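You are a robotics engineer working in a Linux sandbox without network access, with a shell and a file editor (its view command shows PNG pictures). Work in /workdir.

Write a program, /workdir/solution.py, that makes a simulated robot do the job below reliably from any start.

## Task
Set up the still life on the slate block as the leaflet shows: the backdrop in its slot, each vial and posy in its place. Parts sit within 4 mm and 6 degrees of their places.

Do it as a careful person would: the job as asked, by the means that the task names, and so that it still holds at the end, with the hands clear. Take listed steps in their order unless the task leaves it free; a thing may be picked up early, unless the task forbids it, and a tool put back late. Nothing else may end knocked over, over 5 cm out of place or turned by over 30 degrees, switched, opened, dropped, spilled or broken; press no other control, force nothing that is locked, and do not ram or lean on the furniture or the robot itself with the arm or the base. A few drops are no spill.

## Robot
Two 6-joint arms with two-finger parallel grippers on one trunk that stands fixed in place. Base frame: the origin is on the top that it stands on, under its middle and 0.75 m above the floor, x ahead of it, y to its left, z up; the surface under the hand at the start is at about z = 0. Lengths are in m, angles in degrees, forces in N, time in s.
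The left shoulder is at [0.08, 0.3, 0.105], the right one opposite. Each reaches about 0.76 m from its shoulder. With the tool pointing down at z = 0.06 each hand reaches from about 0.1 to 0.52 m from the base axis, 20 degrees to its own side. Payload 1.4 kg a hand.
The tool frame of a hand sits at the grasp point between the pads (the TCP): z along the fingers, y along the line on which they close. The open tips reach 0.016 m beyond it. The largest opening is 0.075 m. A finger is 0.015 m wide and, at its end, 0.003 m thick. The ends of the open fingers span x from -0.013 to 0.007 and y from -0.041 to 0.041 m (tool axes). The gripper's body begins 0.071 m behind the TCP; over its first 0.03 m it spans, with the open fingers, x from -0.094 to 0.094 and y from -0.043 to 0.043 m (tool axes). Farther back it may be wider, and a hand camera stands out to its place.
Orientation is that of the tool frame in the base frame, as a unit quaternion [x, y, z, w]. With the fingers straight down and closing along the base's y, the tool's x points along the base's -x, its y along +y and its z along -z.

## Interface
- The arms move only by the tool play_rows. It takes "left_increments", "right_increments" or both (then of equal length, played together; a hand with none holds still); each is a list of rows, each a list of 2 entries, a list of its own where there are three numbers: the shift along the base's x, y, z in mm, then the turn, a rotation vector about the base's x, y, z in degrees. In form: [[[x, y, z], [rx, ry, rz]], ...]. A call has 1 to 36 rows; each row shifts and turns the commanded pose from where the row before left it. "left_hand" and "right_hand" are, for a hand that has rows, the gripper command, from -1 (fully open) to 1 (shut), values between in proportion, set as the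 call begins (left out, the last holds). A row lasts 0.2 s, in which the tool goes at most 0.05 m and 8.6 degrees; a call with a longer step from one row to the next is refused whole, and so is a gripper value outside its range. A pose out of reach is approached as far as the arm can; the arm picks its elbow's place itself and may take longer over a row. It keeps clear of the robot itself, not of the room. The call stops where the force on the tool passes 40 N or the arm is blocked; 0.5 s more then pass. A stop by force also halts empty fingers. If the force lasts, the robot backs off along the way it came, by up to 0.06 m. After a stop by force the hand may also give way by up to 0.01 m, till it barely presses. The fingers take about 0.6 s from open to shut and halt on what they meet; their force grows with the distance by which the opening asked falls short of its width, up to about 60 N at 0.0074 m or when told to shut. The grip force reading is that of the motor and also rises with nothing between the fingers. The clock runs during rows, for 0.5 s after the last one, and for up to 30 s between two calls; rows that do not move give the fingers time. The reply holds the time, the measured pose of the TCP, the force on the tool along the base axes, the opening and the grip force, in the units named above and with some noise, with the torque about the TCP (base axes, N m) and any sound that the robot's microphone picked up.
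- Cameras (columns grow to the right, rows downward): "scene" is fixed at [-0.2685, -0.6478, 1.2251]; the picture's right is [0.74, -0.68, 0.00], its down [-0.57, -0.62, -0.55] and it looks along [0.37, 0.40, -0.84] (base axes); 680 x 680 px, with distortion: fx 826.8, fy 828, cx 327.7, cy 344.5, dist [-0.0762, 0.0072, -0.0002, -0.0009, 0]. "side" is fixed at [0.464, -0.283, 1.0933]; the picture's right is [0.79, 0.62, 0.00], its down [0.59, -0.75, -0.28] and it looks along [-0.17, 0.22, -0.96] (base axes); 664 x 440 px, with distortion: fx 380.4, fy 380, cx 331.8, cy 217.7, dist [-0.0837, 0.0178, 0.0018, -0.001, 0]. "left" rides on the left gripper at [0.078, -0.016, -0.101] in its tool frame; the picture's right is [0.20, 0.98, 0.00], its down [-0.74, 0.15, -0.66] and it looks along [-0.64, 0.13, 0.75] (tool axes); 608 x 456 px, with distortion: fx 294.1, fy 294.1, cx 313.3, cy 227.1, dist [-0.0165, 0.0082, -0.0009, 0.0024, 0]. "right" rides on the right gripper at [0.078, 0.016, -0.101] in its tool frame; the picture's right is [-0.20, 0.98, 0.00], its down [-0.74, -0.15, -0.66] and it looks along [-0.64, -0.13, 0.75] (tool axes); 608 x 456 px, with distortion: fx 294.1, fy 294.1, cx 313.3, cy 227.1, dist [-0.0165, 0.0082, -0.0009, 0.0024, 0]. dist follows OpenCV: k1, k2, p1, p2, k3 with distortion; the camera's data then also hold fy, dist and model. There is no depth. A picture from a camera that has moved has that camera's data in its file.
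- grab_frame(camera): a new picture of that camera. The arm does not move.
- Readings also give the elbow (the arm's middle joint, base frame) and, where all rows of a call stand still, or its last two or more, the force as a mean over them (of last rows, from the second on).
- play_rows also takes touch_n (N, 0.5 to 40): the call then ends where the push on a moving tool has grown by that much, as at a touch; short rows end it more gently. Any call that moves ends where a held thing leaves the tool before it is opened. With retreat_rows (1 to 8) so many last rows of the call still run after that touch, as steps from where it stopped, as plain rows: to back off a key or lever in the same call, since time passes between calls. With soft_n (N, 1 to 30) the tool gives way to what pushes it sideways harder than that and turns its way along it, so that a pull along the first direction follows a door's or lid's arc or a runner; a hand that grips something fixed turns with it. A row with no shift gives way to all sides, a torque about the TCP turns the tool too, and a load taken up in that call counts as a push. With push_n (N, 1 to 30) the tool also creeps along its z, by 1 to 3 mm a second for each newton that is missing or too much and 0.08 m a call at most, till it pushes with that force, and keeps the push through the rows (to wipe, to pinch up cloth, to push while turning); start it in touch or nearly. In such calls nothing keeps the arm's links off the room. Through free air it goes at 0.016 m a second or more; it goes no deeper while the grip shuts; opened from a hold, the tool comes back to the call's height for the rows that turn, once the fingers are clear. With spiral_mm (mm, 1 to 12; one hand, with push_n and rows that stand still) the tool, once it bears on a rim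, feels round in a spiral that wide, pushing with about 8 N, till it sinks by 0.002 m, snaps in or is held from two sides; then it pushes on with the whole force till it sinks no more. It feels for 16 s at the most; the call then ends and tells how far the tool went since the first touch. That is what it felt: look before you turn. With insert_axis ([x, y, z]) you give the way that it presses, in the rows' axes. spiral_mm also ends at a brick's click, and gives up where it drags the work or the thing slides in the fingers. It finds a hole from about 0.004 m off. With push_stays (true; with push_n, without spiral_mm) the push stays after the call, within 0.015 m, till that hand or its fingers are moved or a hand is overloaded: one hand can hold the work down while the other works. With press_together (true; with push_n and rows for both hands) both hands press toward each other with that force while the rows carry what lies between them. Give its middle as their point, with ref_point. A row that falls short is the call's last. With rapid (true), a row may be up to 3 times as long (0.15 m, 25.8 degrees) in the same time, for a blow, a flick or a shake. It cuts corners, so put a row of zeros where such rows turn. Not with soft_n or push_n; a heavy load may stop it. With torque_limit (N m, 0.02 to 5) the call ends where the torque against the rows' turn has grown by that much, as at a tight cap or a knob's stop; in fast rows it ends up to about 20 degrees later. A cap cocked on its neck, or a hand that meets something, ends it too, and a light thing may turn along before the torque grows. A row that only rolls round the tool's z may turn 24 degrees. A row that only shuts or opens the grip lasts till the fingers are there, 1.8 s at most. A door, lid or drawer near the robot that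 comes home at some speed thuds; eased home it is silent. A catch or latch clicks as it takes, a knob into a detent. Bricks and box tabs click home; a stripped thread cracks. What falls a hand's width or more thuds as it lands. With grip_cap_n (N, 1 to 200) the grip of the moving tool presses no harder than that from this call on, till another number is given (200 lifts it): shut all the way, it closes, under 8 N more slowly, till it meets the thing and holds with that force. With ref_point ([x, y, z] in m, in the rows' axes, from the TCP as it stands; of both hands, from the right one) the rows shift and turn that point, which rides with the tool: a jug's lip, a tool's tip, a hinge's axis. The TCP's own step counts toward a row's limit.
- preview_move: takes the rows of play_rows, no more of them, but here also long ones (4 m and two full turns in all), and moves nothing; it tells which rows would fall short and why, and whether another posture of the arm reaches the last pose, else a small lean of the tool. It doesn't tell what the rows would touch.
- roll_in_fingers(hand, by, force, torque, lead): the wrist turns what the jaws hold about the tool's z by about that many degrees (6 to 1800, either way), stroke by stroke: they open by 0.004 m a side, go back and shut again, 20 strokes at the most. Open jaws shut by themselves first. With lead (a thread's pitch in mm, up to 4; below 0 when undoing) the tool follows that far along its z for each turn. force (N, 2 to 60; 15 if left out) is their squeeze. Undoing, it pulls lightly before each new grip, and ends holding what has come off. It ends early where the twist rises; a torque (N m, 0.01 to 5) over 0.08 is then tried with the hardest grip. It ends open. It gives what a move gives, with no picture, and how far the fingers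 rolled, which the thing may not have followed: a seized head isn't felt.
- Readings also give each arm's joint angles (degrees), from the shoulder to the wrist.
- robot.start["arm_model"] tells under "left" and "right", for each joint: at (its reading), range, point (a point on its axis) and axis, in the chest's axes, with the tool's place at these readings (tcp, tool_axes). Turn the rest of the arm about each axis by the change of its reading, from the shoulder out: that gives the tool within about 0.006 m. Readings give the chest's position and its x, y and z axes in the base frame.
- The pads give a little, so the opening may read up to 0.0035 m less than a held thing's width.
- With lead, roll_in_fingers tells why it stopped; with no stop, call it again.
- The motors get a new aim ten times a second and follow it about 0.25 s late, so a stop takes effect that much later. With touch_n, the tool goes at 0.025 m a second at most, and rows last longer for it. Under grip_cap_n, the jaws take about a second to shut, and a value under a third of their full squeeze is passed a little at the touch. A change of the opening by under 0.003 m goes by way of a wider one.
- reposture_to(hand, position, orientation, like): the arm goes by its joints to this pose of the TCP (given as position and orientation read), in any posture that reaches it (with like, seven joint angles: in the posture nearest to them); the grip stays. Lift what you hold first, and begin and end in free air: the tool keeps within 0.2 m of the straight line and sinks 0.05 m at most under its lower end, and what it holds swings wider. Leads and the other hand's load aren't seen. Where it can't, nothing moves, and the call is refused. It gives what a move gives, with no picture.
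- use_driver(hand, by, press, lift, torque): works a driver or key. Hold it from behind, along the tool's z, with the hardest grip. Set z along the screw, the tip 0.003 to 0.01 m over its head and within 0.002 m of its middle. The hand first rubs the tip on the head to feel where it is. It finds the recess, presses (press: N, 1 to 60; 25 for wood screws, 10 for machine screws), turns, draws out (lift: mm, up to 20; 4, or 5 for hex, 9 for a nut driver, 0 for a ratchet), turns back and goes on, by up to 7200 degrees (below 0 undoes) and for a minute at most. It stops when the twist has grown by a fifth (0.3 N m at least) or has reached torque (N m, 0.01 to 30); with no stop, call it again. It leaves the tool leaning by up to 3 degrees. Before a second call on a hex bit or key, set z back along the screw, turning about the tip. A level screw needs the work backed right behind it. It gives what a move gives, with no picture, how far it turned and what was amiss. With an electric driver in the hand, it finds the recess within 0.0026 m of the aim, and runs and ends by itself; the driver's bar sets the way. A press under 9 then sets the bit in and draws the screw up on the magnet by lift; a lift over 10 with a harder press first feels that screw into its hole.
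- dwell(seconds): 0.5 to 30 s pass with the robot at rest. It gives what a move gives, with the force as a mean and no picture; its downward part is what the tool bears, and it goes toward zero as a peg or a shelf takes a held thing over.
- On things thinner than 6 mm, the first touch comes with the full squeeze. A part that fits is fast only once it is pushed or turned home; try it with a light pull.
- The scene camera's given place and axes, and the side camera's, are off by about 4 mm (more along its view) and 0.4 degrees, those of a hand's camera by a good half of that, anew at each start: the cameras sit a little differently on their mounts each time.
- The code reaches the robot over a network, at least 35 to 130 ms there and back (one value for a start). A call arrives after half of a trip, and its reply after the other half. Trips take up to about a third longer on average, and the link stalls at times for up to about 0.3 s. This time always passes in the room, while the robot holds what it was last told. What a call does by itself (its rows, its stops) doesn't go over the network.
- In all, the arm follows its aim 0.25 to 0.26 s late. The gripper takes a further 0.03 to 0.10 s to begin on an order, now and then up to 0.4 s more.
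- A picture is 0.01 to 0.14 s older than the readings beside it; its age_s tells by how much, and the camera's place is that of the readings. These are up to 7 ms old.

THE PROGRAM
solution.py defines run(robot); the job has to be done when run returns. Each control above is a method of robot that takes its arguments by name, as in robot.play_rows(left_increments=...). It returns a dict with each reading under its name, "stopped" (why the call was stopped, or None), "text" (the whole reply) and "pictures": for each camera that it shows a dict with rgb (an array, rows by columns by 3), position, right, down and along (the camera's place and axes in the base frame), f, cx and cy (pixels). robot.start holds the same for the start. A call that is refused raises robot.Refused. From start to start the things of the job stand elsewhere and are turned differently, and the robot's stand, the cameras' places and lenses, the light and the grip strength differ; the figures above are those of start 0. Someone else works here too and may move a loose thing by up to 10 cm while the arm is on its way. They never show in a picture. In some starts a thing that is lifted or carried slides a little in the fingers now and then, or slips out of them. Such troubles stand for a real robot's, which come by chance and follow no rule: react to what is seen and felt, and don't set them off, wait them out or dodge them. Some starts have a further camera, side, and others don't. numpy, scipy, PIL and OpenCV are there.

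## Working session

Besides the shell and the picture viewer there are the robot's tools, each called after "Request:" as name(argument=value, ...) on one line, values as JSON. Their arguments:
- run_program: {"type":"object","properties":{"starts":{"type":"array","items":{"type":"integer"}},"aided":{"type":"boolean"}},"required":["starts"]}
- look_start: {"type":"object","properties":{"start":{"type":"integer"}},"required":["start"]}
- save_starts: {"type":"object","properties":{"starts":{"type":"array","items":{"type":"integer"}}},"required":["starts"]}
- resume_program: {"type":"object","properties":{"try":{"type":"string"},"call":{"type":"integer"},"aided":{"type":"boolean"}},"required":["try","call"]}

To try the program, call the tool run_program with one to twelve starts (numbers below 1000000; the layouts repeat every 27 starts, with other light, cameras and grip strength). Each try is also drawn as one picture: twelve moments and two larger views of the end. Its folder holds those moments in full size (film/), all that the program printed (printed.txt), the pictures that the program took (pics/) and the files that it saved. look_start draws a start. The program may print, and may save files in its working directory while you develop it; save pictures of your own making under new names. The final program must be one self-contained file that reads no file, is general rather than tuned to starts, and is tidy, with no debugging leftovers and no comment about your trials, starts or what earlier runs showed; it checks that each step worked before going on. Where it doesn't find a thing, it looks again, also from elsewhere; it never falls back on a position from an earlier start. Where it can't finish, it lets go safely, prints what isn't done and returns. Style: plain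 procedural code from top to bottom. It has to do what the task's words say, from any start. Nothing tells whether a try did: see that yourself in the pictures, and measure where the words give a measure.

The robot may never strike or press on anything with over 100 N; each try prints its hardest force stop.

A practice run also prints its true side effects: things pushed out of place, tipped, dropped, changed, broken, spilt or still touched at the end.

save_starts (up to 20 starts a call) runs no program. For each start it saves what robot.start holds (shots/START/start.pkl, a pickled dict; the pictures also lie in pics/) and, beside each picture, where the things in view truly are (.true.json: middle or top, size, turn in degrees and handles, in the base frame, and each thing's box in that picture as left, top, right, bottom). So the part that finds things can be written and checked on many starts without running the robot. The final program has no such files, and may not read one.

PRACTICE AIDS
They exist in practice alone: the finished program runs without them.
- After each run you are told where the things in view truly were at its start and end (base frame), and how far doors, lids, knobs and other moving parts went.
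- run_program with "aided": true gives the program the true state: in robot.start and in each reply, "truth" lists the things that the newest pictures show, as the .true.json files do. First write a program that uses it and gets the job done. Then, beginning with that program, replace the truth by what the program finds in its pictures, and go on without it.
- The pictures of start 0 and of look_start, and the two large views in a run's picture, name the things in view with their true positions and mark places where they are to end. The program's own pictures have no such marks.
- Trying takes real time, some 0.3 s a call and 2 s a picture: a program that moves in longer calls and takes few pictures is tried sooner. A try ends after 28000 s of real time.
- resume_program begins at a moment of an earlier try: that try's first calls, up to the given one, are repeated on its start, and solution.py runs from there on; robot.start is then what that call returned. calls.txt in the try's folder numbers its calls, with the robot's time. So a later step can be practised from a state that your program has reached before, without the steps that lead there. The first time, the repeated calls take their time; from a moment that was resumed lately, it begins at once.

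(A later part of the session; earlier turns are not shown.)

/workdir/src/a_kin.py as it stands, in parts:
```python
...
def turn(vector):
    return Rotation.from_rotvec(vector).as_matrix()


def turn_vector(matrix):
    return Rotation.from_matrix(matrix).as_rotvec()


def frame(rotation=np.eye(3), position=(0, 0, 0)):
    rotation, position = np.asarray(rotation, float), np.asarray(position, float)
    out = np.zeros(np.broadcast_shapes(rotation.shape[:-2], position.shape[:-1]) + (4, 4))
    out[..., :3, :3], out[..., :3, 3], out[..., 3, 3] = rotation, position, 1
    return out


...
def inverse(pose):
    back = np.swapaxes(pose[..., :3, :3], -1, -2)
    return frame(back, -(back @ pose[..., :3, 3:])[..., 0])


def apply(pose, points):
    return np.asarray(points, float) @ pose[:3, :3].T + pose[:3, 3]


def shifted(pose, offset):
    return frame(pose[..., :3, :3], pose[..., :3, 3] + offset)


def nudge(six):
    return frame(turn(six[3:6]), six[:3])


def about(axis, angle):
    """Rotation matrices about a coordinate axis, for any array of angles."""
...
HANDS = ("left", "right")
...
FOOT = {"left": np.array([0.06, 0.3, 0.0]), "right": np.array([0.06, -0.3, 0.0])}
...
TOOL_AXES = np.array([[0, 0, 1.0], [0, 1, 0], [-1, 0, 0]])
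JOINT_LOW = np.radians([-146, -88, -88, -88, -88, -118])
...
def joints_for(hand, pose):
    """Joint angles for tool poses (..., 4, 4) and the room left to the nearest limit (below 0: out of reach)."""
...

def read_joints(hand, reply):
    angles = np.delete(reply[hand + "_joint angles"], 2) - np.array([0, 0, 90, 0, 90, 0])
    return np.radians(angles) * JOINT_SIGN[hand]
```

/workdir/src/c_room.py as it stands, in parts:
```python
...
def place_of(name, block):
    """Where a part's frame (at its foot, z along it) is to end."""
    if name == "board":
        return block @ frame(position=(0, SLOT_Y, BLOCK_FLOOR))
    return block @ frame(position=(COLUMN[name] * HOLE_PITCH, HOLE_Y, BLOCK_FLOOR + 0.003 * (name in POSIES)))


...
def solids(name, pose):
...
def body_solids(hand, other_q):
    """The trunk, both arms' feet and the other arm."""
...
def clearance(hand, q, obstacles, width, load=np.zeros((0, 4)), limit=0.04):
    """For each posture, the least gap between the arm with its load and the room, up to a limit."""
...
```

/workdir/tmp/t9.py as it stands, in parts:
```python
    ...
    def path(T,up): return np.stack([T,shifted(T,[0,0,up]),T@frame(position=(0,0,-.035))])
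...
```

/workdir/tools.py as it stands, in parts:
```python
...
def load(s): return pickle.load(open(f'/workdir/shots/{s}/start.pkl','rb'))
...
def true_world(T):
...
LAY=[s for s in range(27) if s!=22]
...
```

```bash
cd /workdir && cat tools.py tmp/exp_common.py tmp/t5.py tmp/t12.py; cat solution.py | head -120; ls tmp runs
```

```text
import pickle, json, numpy as np, cv2, glob, os
def load(s): return pickle.load(open(f'/workdir/shots/{s}/start.pkl','rb'))
def truth(s):
    out={}
    for f in glob.glob(f'/workdir/shots/{s}/pics/*.true.json'):
        for t in json.load(open(f))['things']:
            out[(t['name'],tuple(t['centre']))]=t
    return list(out.values())
def mont(ims,cols,name,scale=1.0):
    h=max(i.shape[0] for i in ims); w=max(i.shape[1] for i in ims)
    rows=(len(ims)+cols-1)//cols
    M=np.zeros((rows*h,cols*w,3),np.uint8)
    for k,i in enumerate(ims):
        if i.ndim==2: i=np.dstack([i]*3)
        M[(k//cols)*h:(k//cols)*h+i.shape[0],(k%cols)*w:(k%cols)*w+i.shape[1]]=i
    if scale!=1: M=cv2.resize(M,None,fx=scale,fy=scale,interpolation=cv2.INTER_AREA if scale<1 else cv2.INTER_CUBIC)
    cv2.imwrite('/workdir/tmp/'+name,M[...,::-1])
import sys; sys.path.insert(0,'/workdir/src')
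NAMES={'slate block':'block','backdrop board':'board','short glass vial':'green','medium glass vial':'blue','tall glass vial':'orange','pink dried posy':'pink','teal dried posy':'teal','yellow dried posy':'yellow','stem rest':'rest','still life leaflet':'leaflet','slotted block':'holder'}
def true_world(T):
    from a_kin import flat_frame,frame,about
    if isinstance(T,int): T=truth(T)
    W={}; bd=[t for t in T if t['name']=='clear pane']
    for t in T:
        n=NAMES.get(t['name']); c=t['centre']
        if n is None or (n=='holder' and (c[1]>0.6 or c[0]<0.05)): continue
        P=flat_frame(c[0],c[1],np.radians(t['yaw']))
        if n=='board': P[2,3]=0.006
        if 'posy' in t['name']: P=P@frame(about(1,np.pi/2),(-0.105,0,0.02))
        W[n]=P
    return W
LAY=[s for s in range(27) if s!=22]
def perr(n,P,T):
    from a_kin import apply,inverse
    c=(0,0,.105) if n in('pink','teal','yellow') else (0,0,0)
    d=np.linalg.norm((apply(P,c)-apply(T,c))[:2])*1000
    if n in('blue','green','orange'): return d,0
    k=2 if n in('pink','teal','yellow') else 0
    x=P[:3,k]@T[:3,k]
    if n in('board','rest','holder'): x=abs(x)
    return d,np.degrees(np.arccos(np.clip(x,-1,1)))

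import pickle, time
S={}
LOG=[]
def init(robot):
    S['robot']=robot; S['r']=robot.start
    S['cmd']={h:tool_pose(h,read_joints(h,robot.start)) for h in HANDS}
def play(h,poses,**kw):
    rows=[]
    for P in poses:
        C=S['cmd'][h]
        rows.append([((P[:3,3]-C[:3,3])*1000).tolist(),np.degrees(turn_vector(P[:3,:3]@C[:3,:3].T)).tolist()]); S['cmd'][h]=P
    for i in range(0,len(rows),36):
        S['r']=S['robot'].play_rows(**{h+'_increments':rows[i:i+36]},**kw)
        if S['r']['stopped']: print('STOP',S['r']['stopped'])
    return S['r']
def movej(h,q,pad=2):
    q0=joints_for(h,S['cmd'][h])[0]
    n=int(np.abs(q-q0).sum()/np.radians(12))+2
    while True:
        P=[tool_pose(h,q0+(q-q0)*t) for t in np.linspace(0,1,n+1)]
        if all(np.linalg.norm(turn_vector(a[:3,:3]@b[:3,:3].T))<0.14 and np.linalg.norm(a[:3,3]-b[:3,3])<0.045 for a,b in zip(P,P[1:])): break
        n+=1
    return play(h,P[1:]+[P[-1]]*pad)
def snap(cam,tag):
    p=S['robot'].grab_frame(camera=cam)['pictures'][cam]
    LOG.append(dict(tag=tag,cam=cam,pic=p,r={k:v for k,v in S['r'].items() if k not in('pictures','text')},cmd=dict(S['cmd'])))
MOUNT={'left':nudge([0.0782,-0.0162,-0.101,-0.5996,-0.4877,1.3039]),'right':nudge([0.0782,0.0162,-0.101,-0.515,-0.6322,1.69])}
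def views(h,target,n,dist,rng,zmin=0.11):
    q=rng.uniform(JOINT_LOW+0.05,JOINT_HIGH-0.05,(200000,6)); 
    q[:,0]=yaw_of(np.array(target)-FOOT[h])+rng.uniform(-0.5,0.5,len(q)); q[:,1]=rng.uniform(-0.9,0.7,len(q))
    R,P,T=chain(h,q); C=T@MOUNT[h]
    v=np.array(target)-C[:,:3,3]; d=np.linalg.norm(v,axis=1); vc=np.einsum('nij,ni->nj',C[:,:3,:3],v/d[:,None])
    ok=(d>dist[0])&(d<dist[1])&(vc@unit([0,-0.35,1])>0.97)&(T[:,2,3]>zmin)&(v[:,2]/d<-0.6)&(P[4][:,2]>0.2)&(P[3][:,2]>0.2)&(T[:,0,3]<0.36)&(P[4][:,0]<0.36)&(T[:,0,3]>0.15)&(P[4][:,0]>0.15)&(joints_for(h,T)[1]>0.03)
    print(ok.sum())
    return q[ok][:n]
import sys; sys.path[:0]=['/workdir','/workdir/src']
from tools import *; from b_cam import *
np.set_printoptions(precision=2,suppress=True,linewidth=170)
D=pickle.load(open('tmp/cal23.pkl','rb'))
def grav(h,q):
    R,P,T=chain(h,q)
    ms=[(1,1.47,P[1]+R[1]@[0,0,0.13]),(2,0.98,P[2]+R[2]@[0.12,0,0.054]),(3,0.47,P[3]+R[3]@[0.06,0,0.054]),(4,0.4,P[4]+R[4]@[0.0,0,0.004]),(5,0.7,P[5]+R[5]@[0.075,0,0])]
    return np.array([sum(np.cross(c-P[j],[0,0,-9.81*m])@R[j][:,JOINT_AXIS[j]] for k,m,c in ms if k>=j) for j in range(6)])
for i,d in enumerate(D):
    d['g']=grav(d['hand'],d['q']); d['dir']=np.sign(d['q']-(D[i-1]['q'] if i not in(0,22) else np.radians([0,-50,40,50,0,0])))
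def run(use,show=False):
    def un(x,h): return x[3:].reshape(2,-1)[HANDS.index(h)]
    sig=np.r_[[0.001,0.001,0.01],np.tile(np.r_[[.03]*6,[.002]*3,[.004]*3,np.array([0,.003,.003,.02,.02,.02])*use[0],np.ones(6)*.01*use[1],np.ones(6)*.01*use[2],np.r_[[.003]*3,[.01]*3]*use[3],np.ones(15)*.001*use[4],np.ones(3)*.03*use[5]],2)]
    def err(z,d):
        x=z*sig;p=un(x,d['hand']); q=d['q']+p[:6]+p[12:18]*d['g']+p[18:24]*np.tanh(d['g']/0.05)+p[24:30]*d['dir']
        R,P,T=chain(d['hand'],q); T=shifted(T,sum(R[k]@p[36+3*k:39+3*k] for k in range(5)))
        F=frame(position=FOOT[d['hand']]); C=F@nudge(p[30:36])@inverse(F)@T@frame(turn(p[51:54]))@MOUNT[d['hand']]@nudge(p[6:12])
        M=inverse(C)@flat_frame(.267+x[0],-.055+x[1],np.radians(5)+x[2]); E=inverse(d['M'])@M
        return np.r_[E[:3,3],turn_vector(E[:3,:3])]
    r=least_squares(lambda z:np.r_[np.concatenate([err(z,d)/[.0005,.0005,.0005,.002,.002,.002] for d in D]),z],np.zeros(len(sig)),max_nfev=4)
    E=np.array([err(r.x,d) for d in D])*[1e3,1e3,1e3,57.3,57.3,57.3]; print(use,E.std(0),round(r.cost))
    if show:
      for h in HANDS:
        p=un(r.x*sig,h); print(h,'off',np.degrees(p[:6]),'mount',p[6:9]*1e3,np.degrees(p[9:12]),'\n comp',np.degrees(p[12:18]),'gsign',np.degrees(p[18:24]),'dir',np.degrees(p[24:30]),'\n base',p[30:33]*1e3,np.degrees(p[33:36]),p[36:51]*1e3,np.degrees(p[51:]))
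run([0,0,0,0,0,0],1);run([1,0,0,0,0,0],1);run([1,1,0,0,0,0]);run([1,0,1,0,0,0]);run([1,1,1,0,0,0],1);run([1,1,1,1,1,1],1)
import sys,time; sys.path[:0]=['/workdir','/workdir/src']
from tools import *; from d_see import *
TB={}
for s in range(int(sys.argv[1]),40,2):
    if s==22: continue
    d=load(s); W=true_world(s); J={h:read_joints(h,d) for h in HANDS}; V=[]
    for cam in('scene','side'):
        v=make_view(cam,d['pictures'][cam]); mask_robot(v,J,{h:.075 for h in HANDS}); V.append(v)
    t=time.time(); line='%2d'%s
    for vs in(V[:1],V):
        T,sc=find_table(vs); line+=' T(%.2f %.2f %d %.2f)'%(T[0,3],T[1,3],round(np.degrees(yaw_of(T[:3,0]))),sc)
    TB[s]={'table':T}
    for n in('leaflet','block','board','rest')+VIALS+POSIES:
        P,sc=find_anywhere(V if n!='block' else V[1:],n,T); TB[s][n]=P
        line+=' %s %s %d'%(n[:3],('%d/%d'%perr(n,P,W[n]) if n in W else '?'),sc*100)
    print(line,'%.1fs'%(time.time()-t),flush=True)
pickle.dump(TB,open(f'tmp/tables{sys.argv[1]}.pkl','wb'))
import numpy as np
import cv2
from scipy import ndimage
from scipy.optimize import least_squares
from scipy.spatial.transform import Rotation

# ---------------------------------------------------------------- frames

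UP = np.array([0.0, 0.0, 1.0])


def unit(v):
    v = np.asarray(v, float)
    return v / (np.linalg.norm(v, axis=-1, keepdims=True) + 1e-12)


def turn(vector):
    return Rotation.from_rotvec(vector).as_matrix()


def turn_vector(matrix):
    return Rotation.from_matrix(matrix).as_rotvec()


def frame(rotation=np.eye(3), position=(0, 0, 0)):
    rotation, position = np.asarray(rotation, float), np.asarray(position, float)
    out = np.zeros(np.broadcast_shapes(rotation.shape[:-2], position.shape[:-1]) + (4, 4))
    out[..., :3, :3], out[..., :3, 3], out[..., 3, 3] = rotation, position, 1
    return out


def flat_frame(x, y, yaw, z=0.0):
    return frame(about(2, yaw), (x, y, z))


def inverse(pose):
    back = np.swapaxes(pose[..., :3, :3], -1, -2)
    return frame(back, -(back @ pose[..., :3, 3:])[..., 0])


def apply(pose, points):
    return np.asarray(points, float) @ pose[:3, :3].T + pose[:3, 3]


def shifted(pose, offset):
    return frame(pose[..., :3, :3], pose[..., :3, 3] + offset)


def nudge(six):
    return frame(turn(six[3:6]), six[:3])


def about(axis, angle):
    """Rotation matrices about a coordinate axis, for any array of angles."""
    angle = np.asarray(angle, float)
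    i, j = (axis + 1) % 3, (axis + 2) % 3
    out = np.zeros(angle.shape + (3, 3))
    out[..., axis, axis] = 1
    out[..., i, i] = out[..., j, j] = np.cos(angle)
    out[..., j, i] = np.sin(angle)
    out[..., i, j] = -out[..., j, i]
    return out


def yaw_of(vector):
    return np.arctan2(vector[1], vector[0])


def wrap(angle):
    return (angle + np.pi) % (2 * np.pi) - np.pi


# ---------------------------------------------------------------- arm kinematics

HANDS = ("left", "right")
OTHER = {"left": "right", "right": "left"}
FOOT = {"left": np.array([0.06, 0.3, 0.0]), "right": np.array([0.06, -0.3, 0.0])}
JOINT_SIGN = {"left": np.array([-1, 1, 1, 1, 1, -1]), "right": np.array([1, 1, 1, 1, -1, 1])}
JOINT_AXIS = (2, 1, 1, 1, 2, 0)
LINK = np.array([[0.02, 0, 0.105], [0, 0, 0.264], [0.245, 0, 0.06], [0.074, 0, 0], [0, 0, 0], [0.1663, 0, -0.044]])
TOOL_AXES = np.array([[0, 0, 1.0], [0, 1, 0], [-1, 0, 0]])
JOINT_LOW = np.radians([-146, -88, -88, -88, -88, -118])
JOINT_HIGH = np.radians([146, 118, 85, 88, 88, 118])


def chain(hand, q):
    """Each link's rotation and origin, and the tool's pose, for joint angles q (..., 6)."""
    q = np.asarray(q, float)
    rotation, point = np.eye(3), FOOT[hand] + np.zeros(q.shape[:-1] + (3,))
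    rotations, points = [], []
    for k in range(6):
        rotation = rotation @ about(JOINT_AXIS[k], q[..., k])
        rotations.append(rotation)
        points.append(point)
        point = point + rotation @ LINK[k]
    return rotations, points, frame(rotation @ TOOL_AXES, point)


def tool_pose(hand, q):
    return chain(hand, q)[2]


def joints_for(hand, pose):
    """Joint angles for tool poses (..., 4, 4) and the room left to the nearest limit (below 0: out of reach)."""
    flange = pose[..., :3, :3] @ TOOL_AXES.T
    wrist = pose[..., :3, 3] - flange @ LINK[5] - FOOT[hand]
    q1 = np.arctan2(wrist[..., 1], wrist[..., 0])
    local = about(2, -q1) @ flange
    pitch = np.arctan2(-local[..., 2, 0], local[..., 0, 0])
    q5 = np.arcsin(np.clip(local[..., 1, 0], -1, 1))
    q6 = np.arctan2(-local[..., 1, 2], local[..., 1, 1])
    out = np.hypot(wrist[..., 0], wrist[..., 1]) - LINK[0, 0] - LINK[3, 0] * np.cos(pitch)
    high = wrist[..., 2] - LINK[0, 2] + LINK[3, 0] * np.sin(pitch)
    upper, fore = LINK[1, 2], np.linalg.norm(LINK[2])
    cosine = (out ** 2 + high ** 2 - upper ** 2 - fore ** 2) / (2 * upper * fore)
    bend = np.arccos(np.clip(cosine, -1, 1))
    q2 = np.arctan2(out, high) - np.arctan2(fore * np.sin(bend), upper + fore * np.cos(bend))
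    q3 = bend - np.arctan2(LINK[2, 0], LINK[2, 2])
    q = np.stack([q1, q2, q3, wrap(pitch - q2 - q3), q5, q6], -1)
    room = np.minimum(np.minimum(q - JOINT_LOW, JOINT_HIGH - q).min(-1), (bend - 0.2) / 2)
runs:
003_start0
004_start23
005_start23
006_start23
007_start23

tmp:
a.png
b.png
cal23.pkl
exp_common.py
kin0.py
lay.png
lay.py
leaf.png
o.txt
o0.txt
o1.txt
scene0.png
scene1.png
scene2.png
t1.py
t10.py
t11.py
t12.py
t2.py
t3.py
t4.py
t5.py
t6.py
t7.py
t8.py
t9.py
tables0.pkl
tables1.pkl
```

View /workdir/start0/pics/000_scene.png

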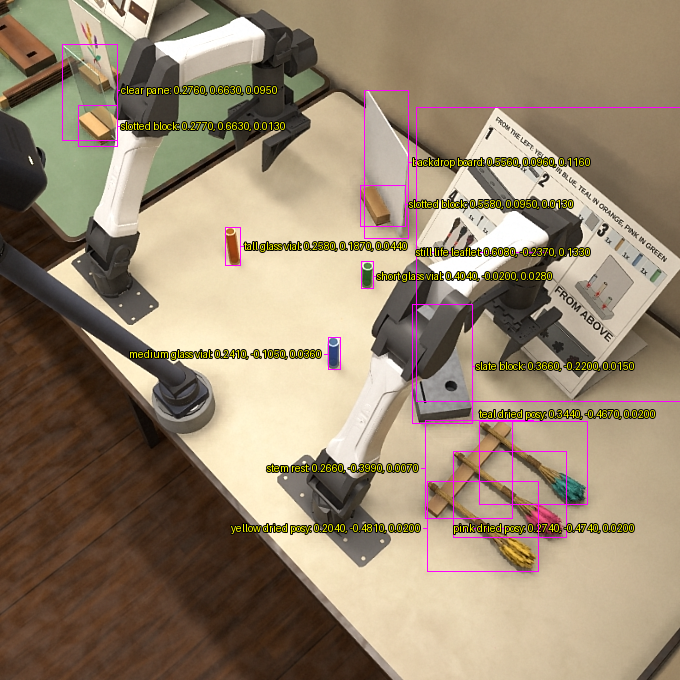

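```bash
cd /workdir && cat tmp/t9.py; cat tmp/t4.py; sed -n '/^def run/,$p' solution.py; ls runs/004_start23 runs/005_start23 runs/007_start23
```

```text
import sys; sys.path[:0]=['/workdir','/workdir/src']
from tools import *; from c_room import *
import itertools,time
DOWN=np.diag([-1.,1,-1])
psi=np.radians(np.arange(0,360,5))
def G(h,th): return frame(about(2,psi)@about(1,-np.radians(th))@DOWN,(0,0,h))
home=np.radians([0,-60,60,40,0,0])
def best(hand,Ts,obs,w):
    q,room=joints_for(hand,Ts); ok=room.min(0)>np.radians(2)
    if not ok.any(): return -99
    c=clearance(hand,q[:,ok].reshape(-1,6),obs+body_solids(hand,home),w).reshape(len(Ts),-1).min(0); return int(c.max()*1000)
CL=((.06,72),(.04,68),(.104,-15),(.104,-25),(.104,-33),(.104,-41),(.08,-50),(.06,-55),(.06,-70)); print(CL)
for h,th in CL:
    g=frame(about(1,-np.radians(th))@DOWN,(0,0,h)); pb=part_balls('pink')[-3:]; f=FINGER_BALLS+[0,.0055,0,0]; b=np.vstack([f,PALM_BALLS,np.r_[apply(MOUNT['right'],(0,0,-.007)),.018]])
    c=apply(g,b[:,:3]); print(h,th,round((np.linalg.norm(c[:,None]-pb[:,:3],axis=2)-b[:,3:]-.02).min()*1000),end='; ')
print()
for s in (0,2,7,9,13,14,15,16,19,24,26):
    W=true_world(s); B=W['block']; base=sum([solids(n,W[n]) for n in('block','leaflet','rest','holder') if n in W],[])+solids('board',place_of('board',B))
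    front=-B[:3,1]; line=f"{s:2d} "+' '.join('%4d/%.2f'%(np.degrees(np.arccos(unit(FOOT[h]-B[:3,3])@front)),np.linalg.norm(FOOT[h]-B[:3,3])) for h in HANDS)
    allv=sum([solids(n,place_of(n,B)) for n in VIALS],[])
    def seq(names,fn): 
        c={}
        def f(n,prev):
            k=(n,frozenset(prev))
            if k not in c: c[k]=fn(n,sum([solids(p,place_of(p,B)) for p in prev],[]))
            return c[k]
        return max(min(f(n,o[:i]) for i,n in enumerate(o)) for o in itertools.permutations(names))
    def path(T,up): return np.stack([T,shifted(T,[0,0,up]),T@frame(position=(0,0,-.035))])
    def ppath(n,h,th,tilt):
        M=place_of(n,B).copy(); M[2,3]=mouth_height(n)
        def at(d,t): return M@frame(about(2,psi)@about(1,-np.radians(t)))@frame(about(1,-np.radians(th))@DOWN,(0,0,h-d))
        return np.stack([at(-.008,tilt),at(.01,tilt),at(.035,np.clip(tilt,-3,3)),at(.035,np.clip(tilt,-3,3))@frame(position=(0,0,-.0))])
    for hand in HANDS:
        line+=f' |{hand[0]} '
        for h,th in CL:
            line+='%4d'%seq(POSIES,lambda n,o:max(best(hand,ppath(n,h,th,t),base+allv+o,.02) for t in(0,-10,10)))
    print(line.replace('-99','  .'))
import sys; sys.path[:0]=['/workdir','/workdir/src']
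from tools import *; from b_cam import *
np.set_printoptions(precision=4,suppress=True,linewidth=170)
def box(x,y,z): return np.array([(a,b,c) for a in x for b in y for c in z],float)
def gripper_mask(v,w):
    m=np.zeros(v['rgb'].shape[:2],np.uint8); Mi=inverse(MOUNT[v['name']])
    parts=[box((-90,4),(-43,43),(-100,-66))*.001]
    for s in (-1,1):
        F=np.array([(3,0,16),(-3,0,16),(3,3,16),(-3,3,16),(4,0,-60),(4,24,-42),(4,24,-70),(-60,0,-40),(-92,0,-50),(-92,0,-70)],float)
        for P in (F,box((-92,4),(0,24),(-85,-55))):
            P=P*.001; P[:,1]=s*(P[:,1]+w/2); parts.append(P)
    parts.append(box((-20,4),(-w*500,-w*500+40),(-70,-58))*.001)
    for P in parts: cv2.fillConvexPoly(m,cv2.convexHull(pixels(v,apply(Mi,P)).astype(np.int32)),1)
    return cv2.dilate(m,np.ones((17,17),np.uint8))
G0=np.array([0.065,-0.015,0.0106,0.033,0.0905,0.002,0.11,0.043])
def edges(g,eye):
    P=[];N=[];T=[];K=[]
    a=np.arange(24)*np.pi/12; n=np.c_[np.cos(a),np.sin(a),0*a]
    for i in(-1,0,1):
        P.append([i*g[0],g[1],0.03]+g[2]*n);N.append(n);T.append(np.cross(UP,n));K+=[0]*24
    def line(a,b,n,c,k):
        t=np.linspace(0.04,0.96,c)[:,None] if c>1 else np.array([[0.5]]); P.append(np.array(a)*(1-t)+np.array(b)*t);N.append(np.tile(n,(c,1)));T.append(np.tile(unit(np.subtract(b,a)),(c,1)));K.extend([k]*c)
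    for s in(-1,1):
        line([-g[4],g[3]+s*g[5],.03],[g[4],g[3]+s*g[5],.03],[0,s,0],24,1)
        for j in range(3): line([s*g[4],g[3]-.001,.03],[s*g[4],g[3]+.001,.03],[s,0,0],1,2)
        line([-.11,s*g[7],.03],[.11,s*g[7],.03],[0,s*(-1 if s*eye[1]>.043 else 1),0],24,3 if abs(s*eye[1]-.06)>0.02 else 9)
        line([s*g[6],-.043,.03],[s*g[6],.043,.03],[s*(-1 if s*eye[0]>.11 else 1),0,0],12,3 if abs(s*eye[0]-.127)>0.02 else 9)
    return np.vstack(P),np.vstack(N),np.vstack(T),np.array(K)
def find(v,M,P,N,T,reach):
    uv=pixels(v,apply(M,P)); t=unit(pixels(v,apply(M,P+T*1e-4))-uv); n=np.c_[-t[:,1],t[:,0]]
    n*=np.sign(((pixels(v,apply(M,P+N*1e-4))-uv)*n).sum(1))[:,None]
    s=np.arange(-reach-1,reach+1.01,0.5); pts=uv[:,None]+n[:,None]*s[None,:,None]
    pr=sum(sample(v['grey'],pts+k*t[:,None]) for k in(-1,0,1))/3
    ok=sample(v['free'],pts).min(1)>0.99
    d=pr[:,2:]-pr[:,:-2]; s=s[1:-1]
    pk=(d[:,1:-1]>=d[:,:-2])&(d[:,1:-1]>d[:,2:])
    i=np.argmax(pk*d[:,1:-1]*np.exp(-(s[1:-1]/reach)**2),1)+1; r=np.arange(len(i))
    a,b,c=d[r,i-1],d[r,i],d[r,i+1]; off=s[i]+0.25*(a-c)/np.minimum(a-2*b+c,-1e-6)
    ok&=pk[r,i-1]&(b>5)
    return uv+n*off[:,None],n,ok
B=flat_frame(0.267,-0.055,np.radians(5))
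def coarse(v):
    gx,gy=np.meshgrid(np.arange(-90,90)*.002,np.arange(-60,60)*.002)
    uv=project(v,apply(B,np.stack([gx,gy,0*gx+.03],-1))); im=sample(v['grey'],uv); fr=cv2.erode(sample(v['free'],uv),np.ones((5,5)))
    im=cv2.GaussianBlur(np.log(im+10),(0,0),0.8); g=np.dstack([cv2.Sobel(im,-1,1,0),cv2.Sobel(im,-1,0,1)]); g=g/(np.linalg.norm(g,axis=2,keepdims=True)+0.4)*fr[...,None]
    P,N,T,K=edges(G0,apply(inverse(B),v['pose'][:3,3])); best=(-1,)
    for sc in(0.95,1,1.05,1.1):
      for a in np.radians(np.arange(-6,7,2)):
        t=np.zeros((70,130,2),np.float32); p=np.round(P@about(2,a).T*sc/.002).astype(int); t[p[:,1]+35,p[:,0]+65]=(N@about(2,a).T)[:,:2]
        r=cv2.matchTemplate(g,t,cv2.TM_CCORR); y,x=np.unravel_index(r.argmax(),r.shape)
        best=max(best,(r.max(),sc,a,(x+65-90)*.002,(y+35-60)*.002))
    _,sc,a,x,y=best; M=inverse(v['pose'])@B@flat_frame(x,y,a,0.03); M[:3,3]/=sc
    return M@flat_frame(0,0,0,-.03)
if __name__=='__main__':
  L=[l for l in pickle.load(open('runs/004_start23/log.pkl','rb')) if l['tag']=='block']
  V=[]
  for l in L:
    v=make_view(l['cam'],l['pic']); v['grey']=cv2.GaussianBlur(v['rgb'].astype(np.float32).mean(2),(0,0),0.7); v['free']=1-gripper_mask(v,.075).astype(np.float32); v['M']=coarse(v); V.append(v)
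  g=G0.copy()
  for reach in (8,6,4,3,2,2,2,2):
    J=[];Rr=[]
    for v in V:
        eye=inverse(v['M'])[:3,3]; P,N,T,K=edges(g,eye); uv,n,ok=find(v,v['M'],P,N,T,reach); ok&=K<9
        f=lambda x,P=P:((pixels(v,apply(v['M']@nudge(x),P[ok]))-uv[ok])*n[ok]).sum(1)
        r=least_squares(f,np.zeros(6),loss='cauchy',f_scale=reach/5); w=1/np.sqrt(1+(r.fun/0.4)**2)
        Jg=np.array([(f(r.x,edges(g+e*1e-5,eye)[0])-r.fun)/1e-5 for e in np.eye(8)]).T*w[:,None]
        Jp=np.array([(f(r.x+e*1e-5)-r.fun)/1e-5 for e in np.eye(6)]).T*w[:,None]
        J.append(Jg-Jp@np.linalg.lstsq(Jp,Jg)[0]);Rr.append(r.fun*w); v['M']=v['M']@nudge(r.x); v['st']=(ok.sum(),np.median(np.abs(r.fun))); v['H']=Jp.T@Jp
    J=np.vstack(J)[:,1:]; g[1:]-=np.linalg.lstsq(J,np.concatenate(Rr))[0]; print(g*1000)
  out=[]
  for v,l in zip(V,L):
    E=B@inverse(v['M'])@inverse(MOUNT[v['name']]); Tr=v['read']@inverse(MOUNT[v['name']]); q=joints_for(v['name'],Tr)[0]
    print(v['name'],v['st'][0],round(v['st'][1],2),np.degrees(q).round(),((E[:3,3]-Tr[:3,3])*1000).round(1),np.degrees(turn_vector(E[:3,:3]@Tr[:3,:3].T)).round(1))
    out.append(dict(hand=v['name'],q=q,M=v['M'],H=v['H'],qc=joints_for(v['name'],l['cmd'][v['name']])[0],qr=read_joints(v['name'],l['r'])))
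  pickle.dump(out,open('tmp/cal23.pkl','wb'))
def run(robot):
    init(robot); rng=np.random.default_rng(0); h='right'; np.set_printoptions(precision=1,suppress=True,linewidth=170)
    q0=np.radians([0,5,5,60,20,20]); movej(h,q0); out=[]
    D=np.radians([.4,1,.8,.7,.6,.5])
    def go(tag,qs,qt):
        r=play(h,[tool_pose(h,q) for q in qs]); out.append((tag,np.array(qs),qt,read_joints(h,r),np.array(r[h+'_position']))); return read_joints(h,r)-qt
    for name,rep_,n,A in (('fast',1,20,2.2),('slow',2,12,1.8)):
        for k in range(5):
            qt=q0+np.radians(rng.uniform(-1,1,6))
            go(name,[qt]+[qt+D*np.array([1,1,-1,1,1,1])*(A-(A-.6)*i/n)*(-1)**i for i in range(n) for _ in range(rep_)]+[qt],qt)
    for k in range(4):
        qt=q0+np.radians(rng.uniform(-1,1,6)); qc=qt.copy()
        for it in range(7): qc=qc-0.8*go('int%d'%it,[qc]*2,qt)
    for k in range(4):
        qt=q0+np.radians(rng.uniform(-1,1,6)); e=read_joints(h,S['r'])-qt
        for it in range(6): e=go('pulse%d'%it,[qt-D*np.sign(e)*(abs(e)>np.radians(.07))]*2+[qt],qt)
    go('x',[q0]*2,q0)
    for sg in (1,-1):
        for k in range(22):
            qt=q0+np.radians(0.15)*np.array([1,1,-1,1,1,1])*(k+1 if sg>0 else 21-k); go('creep',[qt],qt)
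    pickle.dump(out,open('log.pkl','wb'))
runs/004_start23:
calls.txt
film
film.png
log.pkl
pics
printed.txt
solution.py

runs/005_start23:
calls.txt
film
film.png
log.pkl
pics
printed.txt
solution.py

runs/007_start23:
calls.txt
film
film.png
log.pkl
pics
printed.txt
solution.py
```

View /workdir/tmp/lay.png

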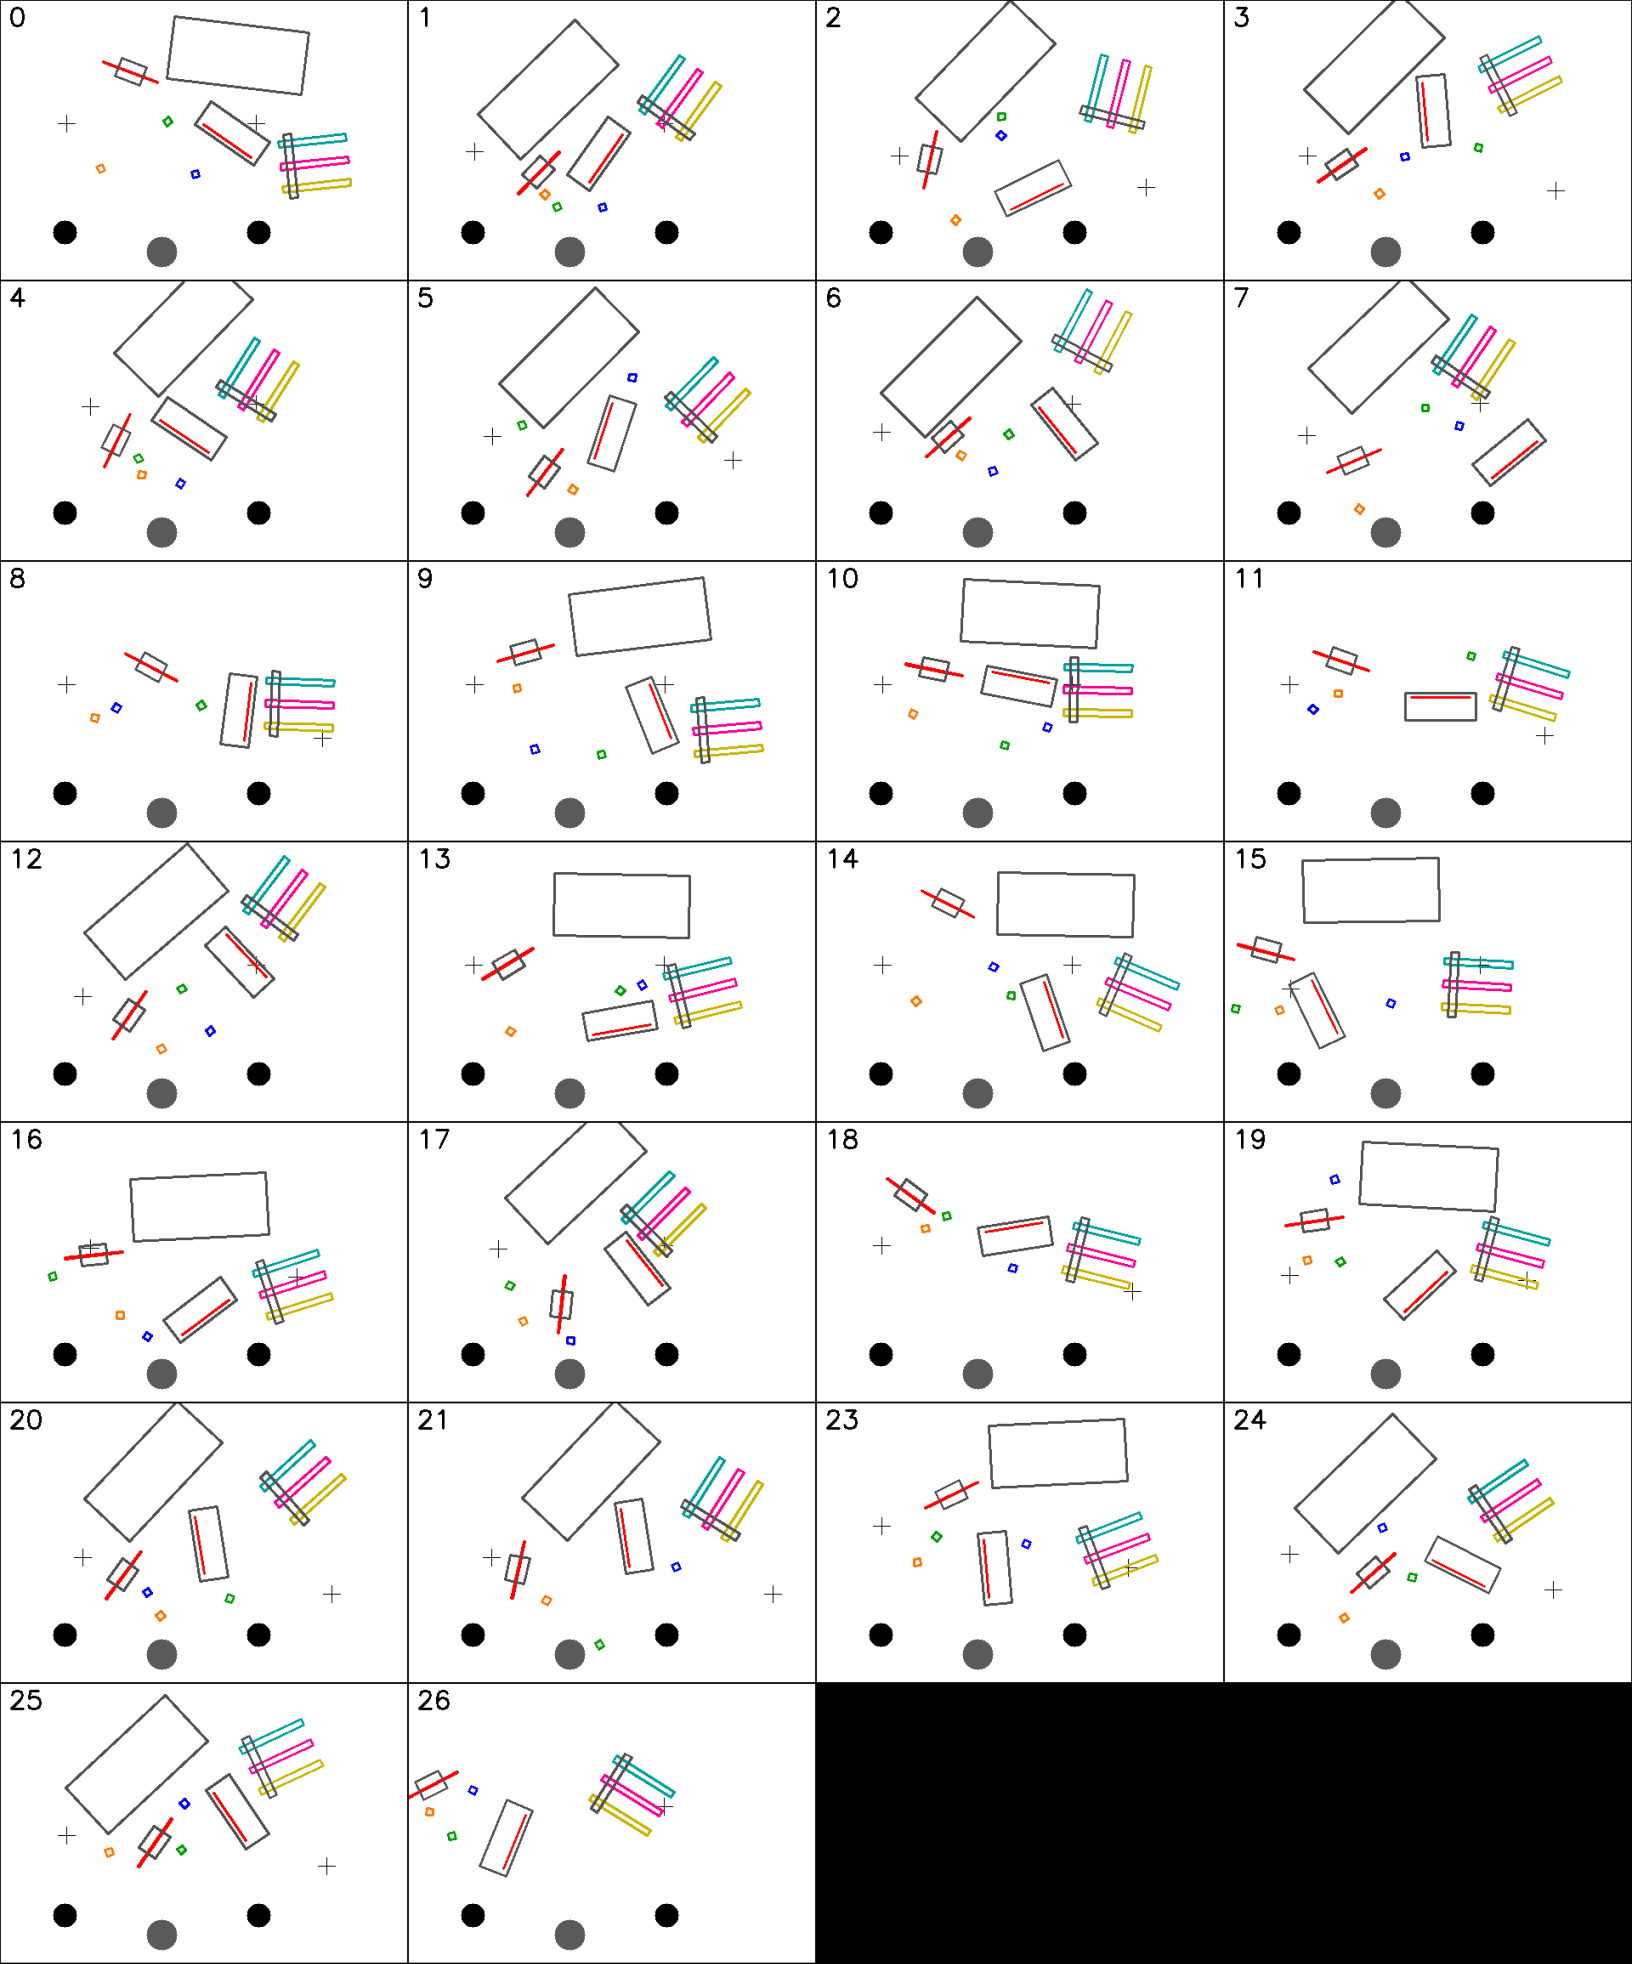

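```bash
cd /workdir && python - <<'E'
import re
s=open('src/a_kin.py').read()
s=s.replace('''from scipy import ndimage
from scipy.optimize import least_squares
''','''from scipy.linalg import block_diag
''')
s=s.replace('''def nudge(six):
    return frame(turn(six[3:6]), six[:3])
''','''def nudge(six):
    """The pose for a shift and a rotation vector (..., 6)."""
    six = np.asarray(six, float)
    return frame(turn(six[..., 3:]), six[..., :3])


def six_of(pose):
    return np.concatenate([pose[..., :3, 3], turn_vector(pose[..., :3, :3])], -1)


def adjoint(pose):
    """Takes a small shift and turn from the pose's own axes to those that it is given in."""
    rotation = pose[:3, :3]
    return np.block([[rotation, np.cross(pose[:3, 3], rotation.T).T], [np.zeros((3, 3)), rotation]])
''')
s=s.replace('''UP = np.array([0.0, 0.0, 1.0])
''','''UP = np.array([0.0, 0.0, 1.0])
RANDOM = np.random.default_rng(0)
''')
s=s.replace('''JOINT_SIGN = {"left": np.array([-1, 1, 1, 1, 1, -1]), "right": np.array([1, 1, 1, 1, -1, 1])}
''','')
s=s.replace('''JOINT_LOW = np.radians([-146, -88, -88, -88, -88, -118])
JOINT_HIGH = np.radians([146, 118, 85, 88, 88, 118])
''','''JOINT_LOW = np.radians([-146, -88, -88, -88, -84, -118])
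JOINT_HIGH = np.radians([146, 118, 85, 88, 84, 118])

# How each arm's foot and joints are off from their readings, as far as the pictures have shown it.
STAND = {hand: np.eye(4) for hand in HANDS}
JOINT_OFFSET = {hand: np.zeros(6) for hand in HANDS}
''')
s=s.replace("rotation, point = np.eye(3), FOOT[hand] + np.zeros","rotation, point = STAND[hand][:3, :3], apply(STAND[hand], FOOT[hand]) + np.zeros")
s=s.replace("    flange = pose[..., :3, :3] @ TOOL_AXES.T\n","    pose = inverse(STAND[hand]) @ pose\n    flange = pose[..., :3, :3] @ TOOL_AXES.T\n")
s=s.replace('''    room = np.minimum(np.minimum(q - JOINT_LOW, JOINT_HIGH - q).min(-1), (bend - 0.2) / 2)
''','''    low, high = JOINT_LOW + np.maximum(JOINT_OFFSET[hand], 0), JOINT_HIGH + np.minimum(JOINT_OFFSET[hand], 0)
    room = np.minimum(np.minimum(q - low, high - q).min(-1), (bend - 0.3) / 3)
''')
s=s[:s.index('\n\ndef read_joints')]
open('src/a_kin.py','w').write(s)
open('tools.py','a').write('''
def read_joints(hand, reply):
    angles = np.delete(reply[hand + "_joint angles"], 2) - np.array([0, 0, 90, 0, 90, 0])
    return np.radians(angles) * {"left": np.array([-1, 1, 1, 1, 1, -1]), "right": np.array([1, 1, 1, 1, -1, 1])}[hand]
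def full_world(s):
    TB={**pickle.load(open('/workdir/tmp/tables0.pkl','rb')),**pickle.load(open('/workdir/tmp/tables1.pkl','rb'))}
    W=true_world(s); W['table']=TB[s]['table']
    for n in TB[s]: W.setdefault(n,TB[s][n])
    return W
np.set_printoptions(precision=2,suppress=True,linewidth=190)
''')
E
cat > tmp/t13.py <<'E'
import sys,time; sys.path[:0]=['/workdir','/workdir/src']
from tools import *; from c_room import *
DOWN=np.diag([-1.,1,-1]); home=np.radians([0,-45,15,70,0,0])
def grip(p,l): return frame(about(1,-np.radians(l))@DOWN,p)
CL=[(x,.208,l) for x in(0,.04,-.04) for l in(0,20,-20,40,-40,-55)]+[(-np.sign(l)*.076,z,l) for z in(.206,) for l in(15,-15,30,-30,45,-45,60,-60,75,-75,90,-90)]+[(-np.sign(l)*.078,z,l) for z in(.15,.1) for l in(45,-45,60,-60,75,-75,90,-90)]
def valid(c):
    g=grip((c[0],0,c[1]),c[2]); b=np.vstack([PALM_BALLS,[.083,0,-.106,.018]]); p=apply(g,b[:,:3])
    return (np.linalg.norm(np.maximum(abs(p-[0,0,.11])-[.09,.002,.11],0),axis=1)-b[:,3]).min()>.004
CL=[c for c in CL if valid(c)]; print(CL)
G=np.array([grip((c[0],0,c[1]),c[2]) for c in CL])
def sc(hand,P,obs):
    T=P@frame(about(2,np.array([0,np.pi])))[:,None]@G
    Ts=np.stack([T,shifted(T,[0,0,.04]),T@frame(position=(0,0,-.045))])
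    q,room=joints_for(hand,Ts); c=clearance(hand,q.reshape(-1,6),obs+body_solids(hand,home),.03).reshape(room.shape)
    return np.minimum(c*1000,np.degrees(room)*3).min(0).max(0)
for s in LAY:
    W=full_world(s); obs=sum([solids(n,W[n]) for n in W if n!='board'],[]); line='%2d wall %.2f'%(s,0.41-apply(inverse(W['table']),FOOT['left'])[1])
    for h in HANDS:
        a,b=sc(h,W['board'],obs),sc(h,place_of('board',W['block']),obs); m=np.minimum(a,b)
        line+=' | %s pick %d place %d both %d (%d ok) %s'%(h[0],a.max(),b.max(),m.max(),(m>10).sum(),np.array(CL[m.argmax()]))
    print(line)
E
python tmp/t13.py
python - <<'E'
import sys; sys.path[:0]=['/workdir','/workdir/src']
from tools import *
for t,qs,qt,q,p in pickle.load(open('/workdir/runs/007_start23/log.pkl','rb')):
    if t[:4] in('puls','slow'): print(t,np.degrees(q-qt))
E
```

```text
[(0, 0.208, 0), (0, 0.208, 20), (0, 0.208, -20), (0, 0.208, 40), (0, 0.208, -40), (0.04, 0.208, 0), (0.04, 0.208, 20), (0.04, 0.208, -20), (0.04, 0.208, -40), (0.04, 0.208, -55), (-0.04, 0.208, 0), (-0.04, 0.208, 20), (-0.04, 0.208, -20), (-0.04, 0.208, 40), (np.float64(-0.076), 0.206, 15), (np.float64(0.076), 0.206, -15), (np.float64(-0.076), 0.206, 30), (np.float64(0.076), 0.206, -30), (np.float64(-0.076), 0.206, 45), (np.float64(0.076), 0.206, -45), (np.float64(-0.076), 0.206, 60), (np.float64(0.076), 0.206, -60), (np.float64(-0.076), 0.206, 75), (np.float64(0.076), 0.206, -75), (np.float64(-0.076), 0.206, 90), (np.float64(0.076), 0.206, -90), (np.float64(-0.078), 0.15, 45), (np.float64(0.078), 0.15, -45), (np.float64(-0.078), 0.15, 60), (np.float64(0.078), 0.15, -60), (np.float64(-0.078), 0.15, 75), (np.float64(0.078), 0.15, -75), (np.float64(-0.078), 0.15, 90), (np.float64(0.078), 0.15, -90), (np.float64(-0.078), 0.1, 60), (np.float64(0.078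), 0.1, -60), (np.float64(-0.078), 0.1, 75), (np.float64(0.078), 0.1, -75), (np.float64(-0.078), 0.1, 90), (np.float64(0.078), 0.1, -90)]
 0 wall 0.69 | l pick -74 place -30 both -74 (0 ok) [ 0.04  0.21 20.  ] | r pick 40 place 40 both 40 (2 ok) [-0.08  0.1  60.  ]
 1 wall 0.30 | l pick 40 place 40 both 23 (1 ok) [-0.04  0.21 40.  ] | r pick -28 place -34 both -34 (0 ok) [  0.08   0.1  -60.  ]
 2 wall 0.25 | l pick 34 place 40 both 15 (1 ok) [-0.04  0.21 40.  ] | r pick -67 place -38 both -67 (0 ok) [ 0.04  0.21 20.  ]
 3 wall 0.30 | l pick 15 place 17 both -18 (0 ok) [ 0.    0.21 40.  ] | r pick 37 place 40 both 33 (1 ok) [-0.08  0.1  60.  ]
 4 wall 0.30 | l pick 17 place -28 both -54 (0 ok) [-0.08  0.15 45.  ] | r pick -82 place 40 both -82 (0 ok) [ 0.04  0.21 20.  ]
 5 wall 0.25 | l pick 40 place 40 both 26 (2 ok) [-0.08  0.15 45.  ] | r pick -25 place 2 both -25 (0 ok) [  0.08   0.1  -60.  ]
 6 wall 0.31 | l pick 40 place -53 both -53 (0 ok) [ 0.04  0.21 20.  ] | r pick -48 place 40 both -48 (0 ok) [  0.08   0.1  -60.  ]
 7 wall 0.29 | l pick 8 place -25 both -28 (0 ok) [-0.08  0.21 30.  ] | r pick 40 place 22 both 16 (1 ok) [ 0.    0.21 40.  ]
 8 wall 0.70 | l pick -80 place -25 both -80 (0 ok) [ 0.04  0.21 20.  ] | r pick 40 place 40 both 35 (3 ok) [-0.08  0.15 45.  ]
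 9 wall 0.69 | l pick 40 place -61 both -61 (0 ok) [ 0.04  0.21 20.  ] | r pick -14 place 40 both -17 (0 ok) [-0.08  0.15 60.  ]
10 wall 0.69 | l pick -65 place 37 both -65 (0 ok) [  0.08   0.1  -60.  ] | r pick 40 place 40 both 39 (3 ok) [-0.08  0.1  60.  ]
11 wall 0.70 | l pick -90 place 40 both -90 (0 ok) [ 0.04  0.21 20.  ] | r pick 40 place -10 both -32 (0 ok) [-0.08  0.1  60.  ]
12 wall 0.30 | l pick 14 place -47 both -47 (0 ok) [ 0.04  0.21 20.  ] | r pick -83 place 40 both -83 (0 ok) [ 0.04  0.21 20.  ]
13 wall 0.65 | l pick 40 place 40 both 40 (10 ok) [-0.08  0.15 45.  ] | r pick -29 place -21 both -39 (0 ok) [  0.08   0.1  -60.  ]
14 wall 0.69 | l pick -65 place -69 both -69 (0 ok) [ 0.04  0.21 20.  ] | r pick 40 place 40 both -17 (0 ok) [ 0.    0.21 20.  ]
15 wall 0.69 | l pick 7 place -22 both -30 (0 ok) [  0.     0.21 -40.  ] | r pick 31 place 40 both 12 (2 ok) [-0.08  0.1  75.  ]
16 wall 0.59 | l pick -11 place 35 both -33 (0 ok) [-0.08  0.1  60.  ] | r pick 40 place -35 both -43 (0 ok) [ 0.04  0.21 20.  ]
17 wall 0.30 | l pick 6 place -56 both -56 (0 ok) [ 0.04  0.21 20.  ] | r pick -28 place 40 both -28 (0 ok) [  0.08   0.15 -45.  ]
18 wall 0.69 | l pick 8 place 40 both -5 (0 ok) [-0.08  0.1  60.  ] | r pick 40 place -50 both -68 (0 ok) [-0.08  0.1  60.  ]
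19 wall 0.69 | l pick -24 place 40 both -39 (0 ok) [-0.08  0.1  60.  ] | r pick 39 place -56 both -56 (0 ok) [ -0.04   0.21 -20.  ]
20 wall 0.29 | l pick 6 place -14 both -40 (0 ok) [  0.08   0.1  -60.  ] | r pick -78 place 40 both -78 (0 ok) [ 0.04  0.21 20.  ]
21 wall 0.25 | l pick 7 place -44 both -44 (0 ok) [ 0.    0.21 40.  ] | r pick -70 place 40 both -70 (0 ok) [ 0.04  0.21 20.  ]
23 wall 0.69 | l pick 40 place 0 both 0 (0 ok) [-0.08  0.1  60.  ] | r pick -54 place 19 both -54 (0 ok) [ 0.04  0.21 20.  ]
24 wall 0.31 | l pick 40 place 40 both -17 (0 ok) [ 0.    0.21 40.  ] | r pick -24 place -12 both -24 (0 ok) [  0.08   0.1  -60.  ]
25 wall 0.29 | l pick 40 place -65 both -65 (0 ok) [ 0.04  0.21 20.  ] | r pick -102 place 40 both -103 (0 ok) [ 0.04  0.21 20.  ]
26 wall 0.70 | l pick -87 place 40 both -87 (0 ok) [ 0.04  0.21 20.  ] | r pick -17 place -75 both -75 (0 ok) [ 0.04  0.21 20.  ]
slow [-0.08  0.22 -0.37  0.46 -0.15 -0.02]
slow [ 0.03  0.12 -0.07  0.28 -0.14  0.06]
slow [ 0.11  0.12 -0.18  0.22 -0.15  0.15]
slow [ 0.03  0.23 -0.27  0.32 -0.15  0.08]
slow [-0.07  0.3  -0.2   0.21 -0.26 -0.  ]
pulse0 [-0.03 -0.17  0.28  0.04  0.17  0.04]
pulse1 [ 0.07 -0.17  0.28  0.04  0.17  0.04]
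pulse2 [-0.03 -0.17  0.28  0.04  0.07  0.04]
pulse3 [0.07 0.13 0.08 0.04 0.07 0.04]
pulse4 [-0.03  0.13  0.08  0.04  0.07  0.04]
pulse5 [-0.03 -0.27  0.08  0.04 -0.03  0.04]
pulse0 [-0.15 -0.14  0.17  0.07 -0.46 -0.01]
pulse1 [-0.05 -0.04  0.17  0.07 -0.46 -0.01]
pulse2 [-0.05 -0.14 -0.03  0.07 -0.26 -0.01]
pulse3 [ 0.05 -0.04 -0.03  0.07 -0.16 -0.01]
pulse4 [-0.05 -0.04 -0.03  0.07 -0.16 -0.01]
pulse5 [-0.05 -0.04 -0.13  0.07 -0.16 -0.01]
pulse0 [ 0.   -0.05 -0.68  0.16  0.24  0.14]
pulse1 [-0.1  -0.05 -0.58  0.16  0.14  0.14]
pulse2 [ 0.   -0.05 -0.58  0.16  0.04  0.14]
pulse3 [ 0.   -0.05 -0.58  0.16  0.04  0.14]
pulse4 [ 0.   -0.05 -0.58  0.16  0.04  0.14]
pulse5 [ 0.   -0.05 -0.48  0.16  0.04  0.14]
pulse0 [-0.    0.05 -0.13  0.32  0.01 -0.26]
pulse1 [-0.    0.05 -0.13  0.22  0.01 -0.16]
pulse2 [ 0.1   0.05 -0.13  0.12  0.01 -0.06]
pulse3 [-0.    0.05 -0.13  0.12  0.01 -0.06]
pulse4 [-0.    0.05 -0.13  0.12  0.01 -0.06]
pulse5 [ 0.1   0.05 -0.13  0.12  0.01 -0.06]
```

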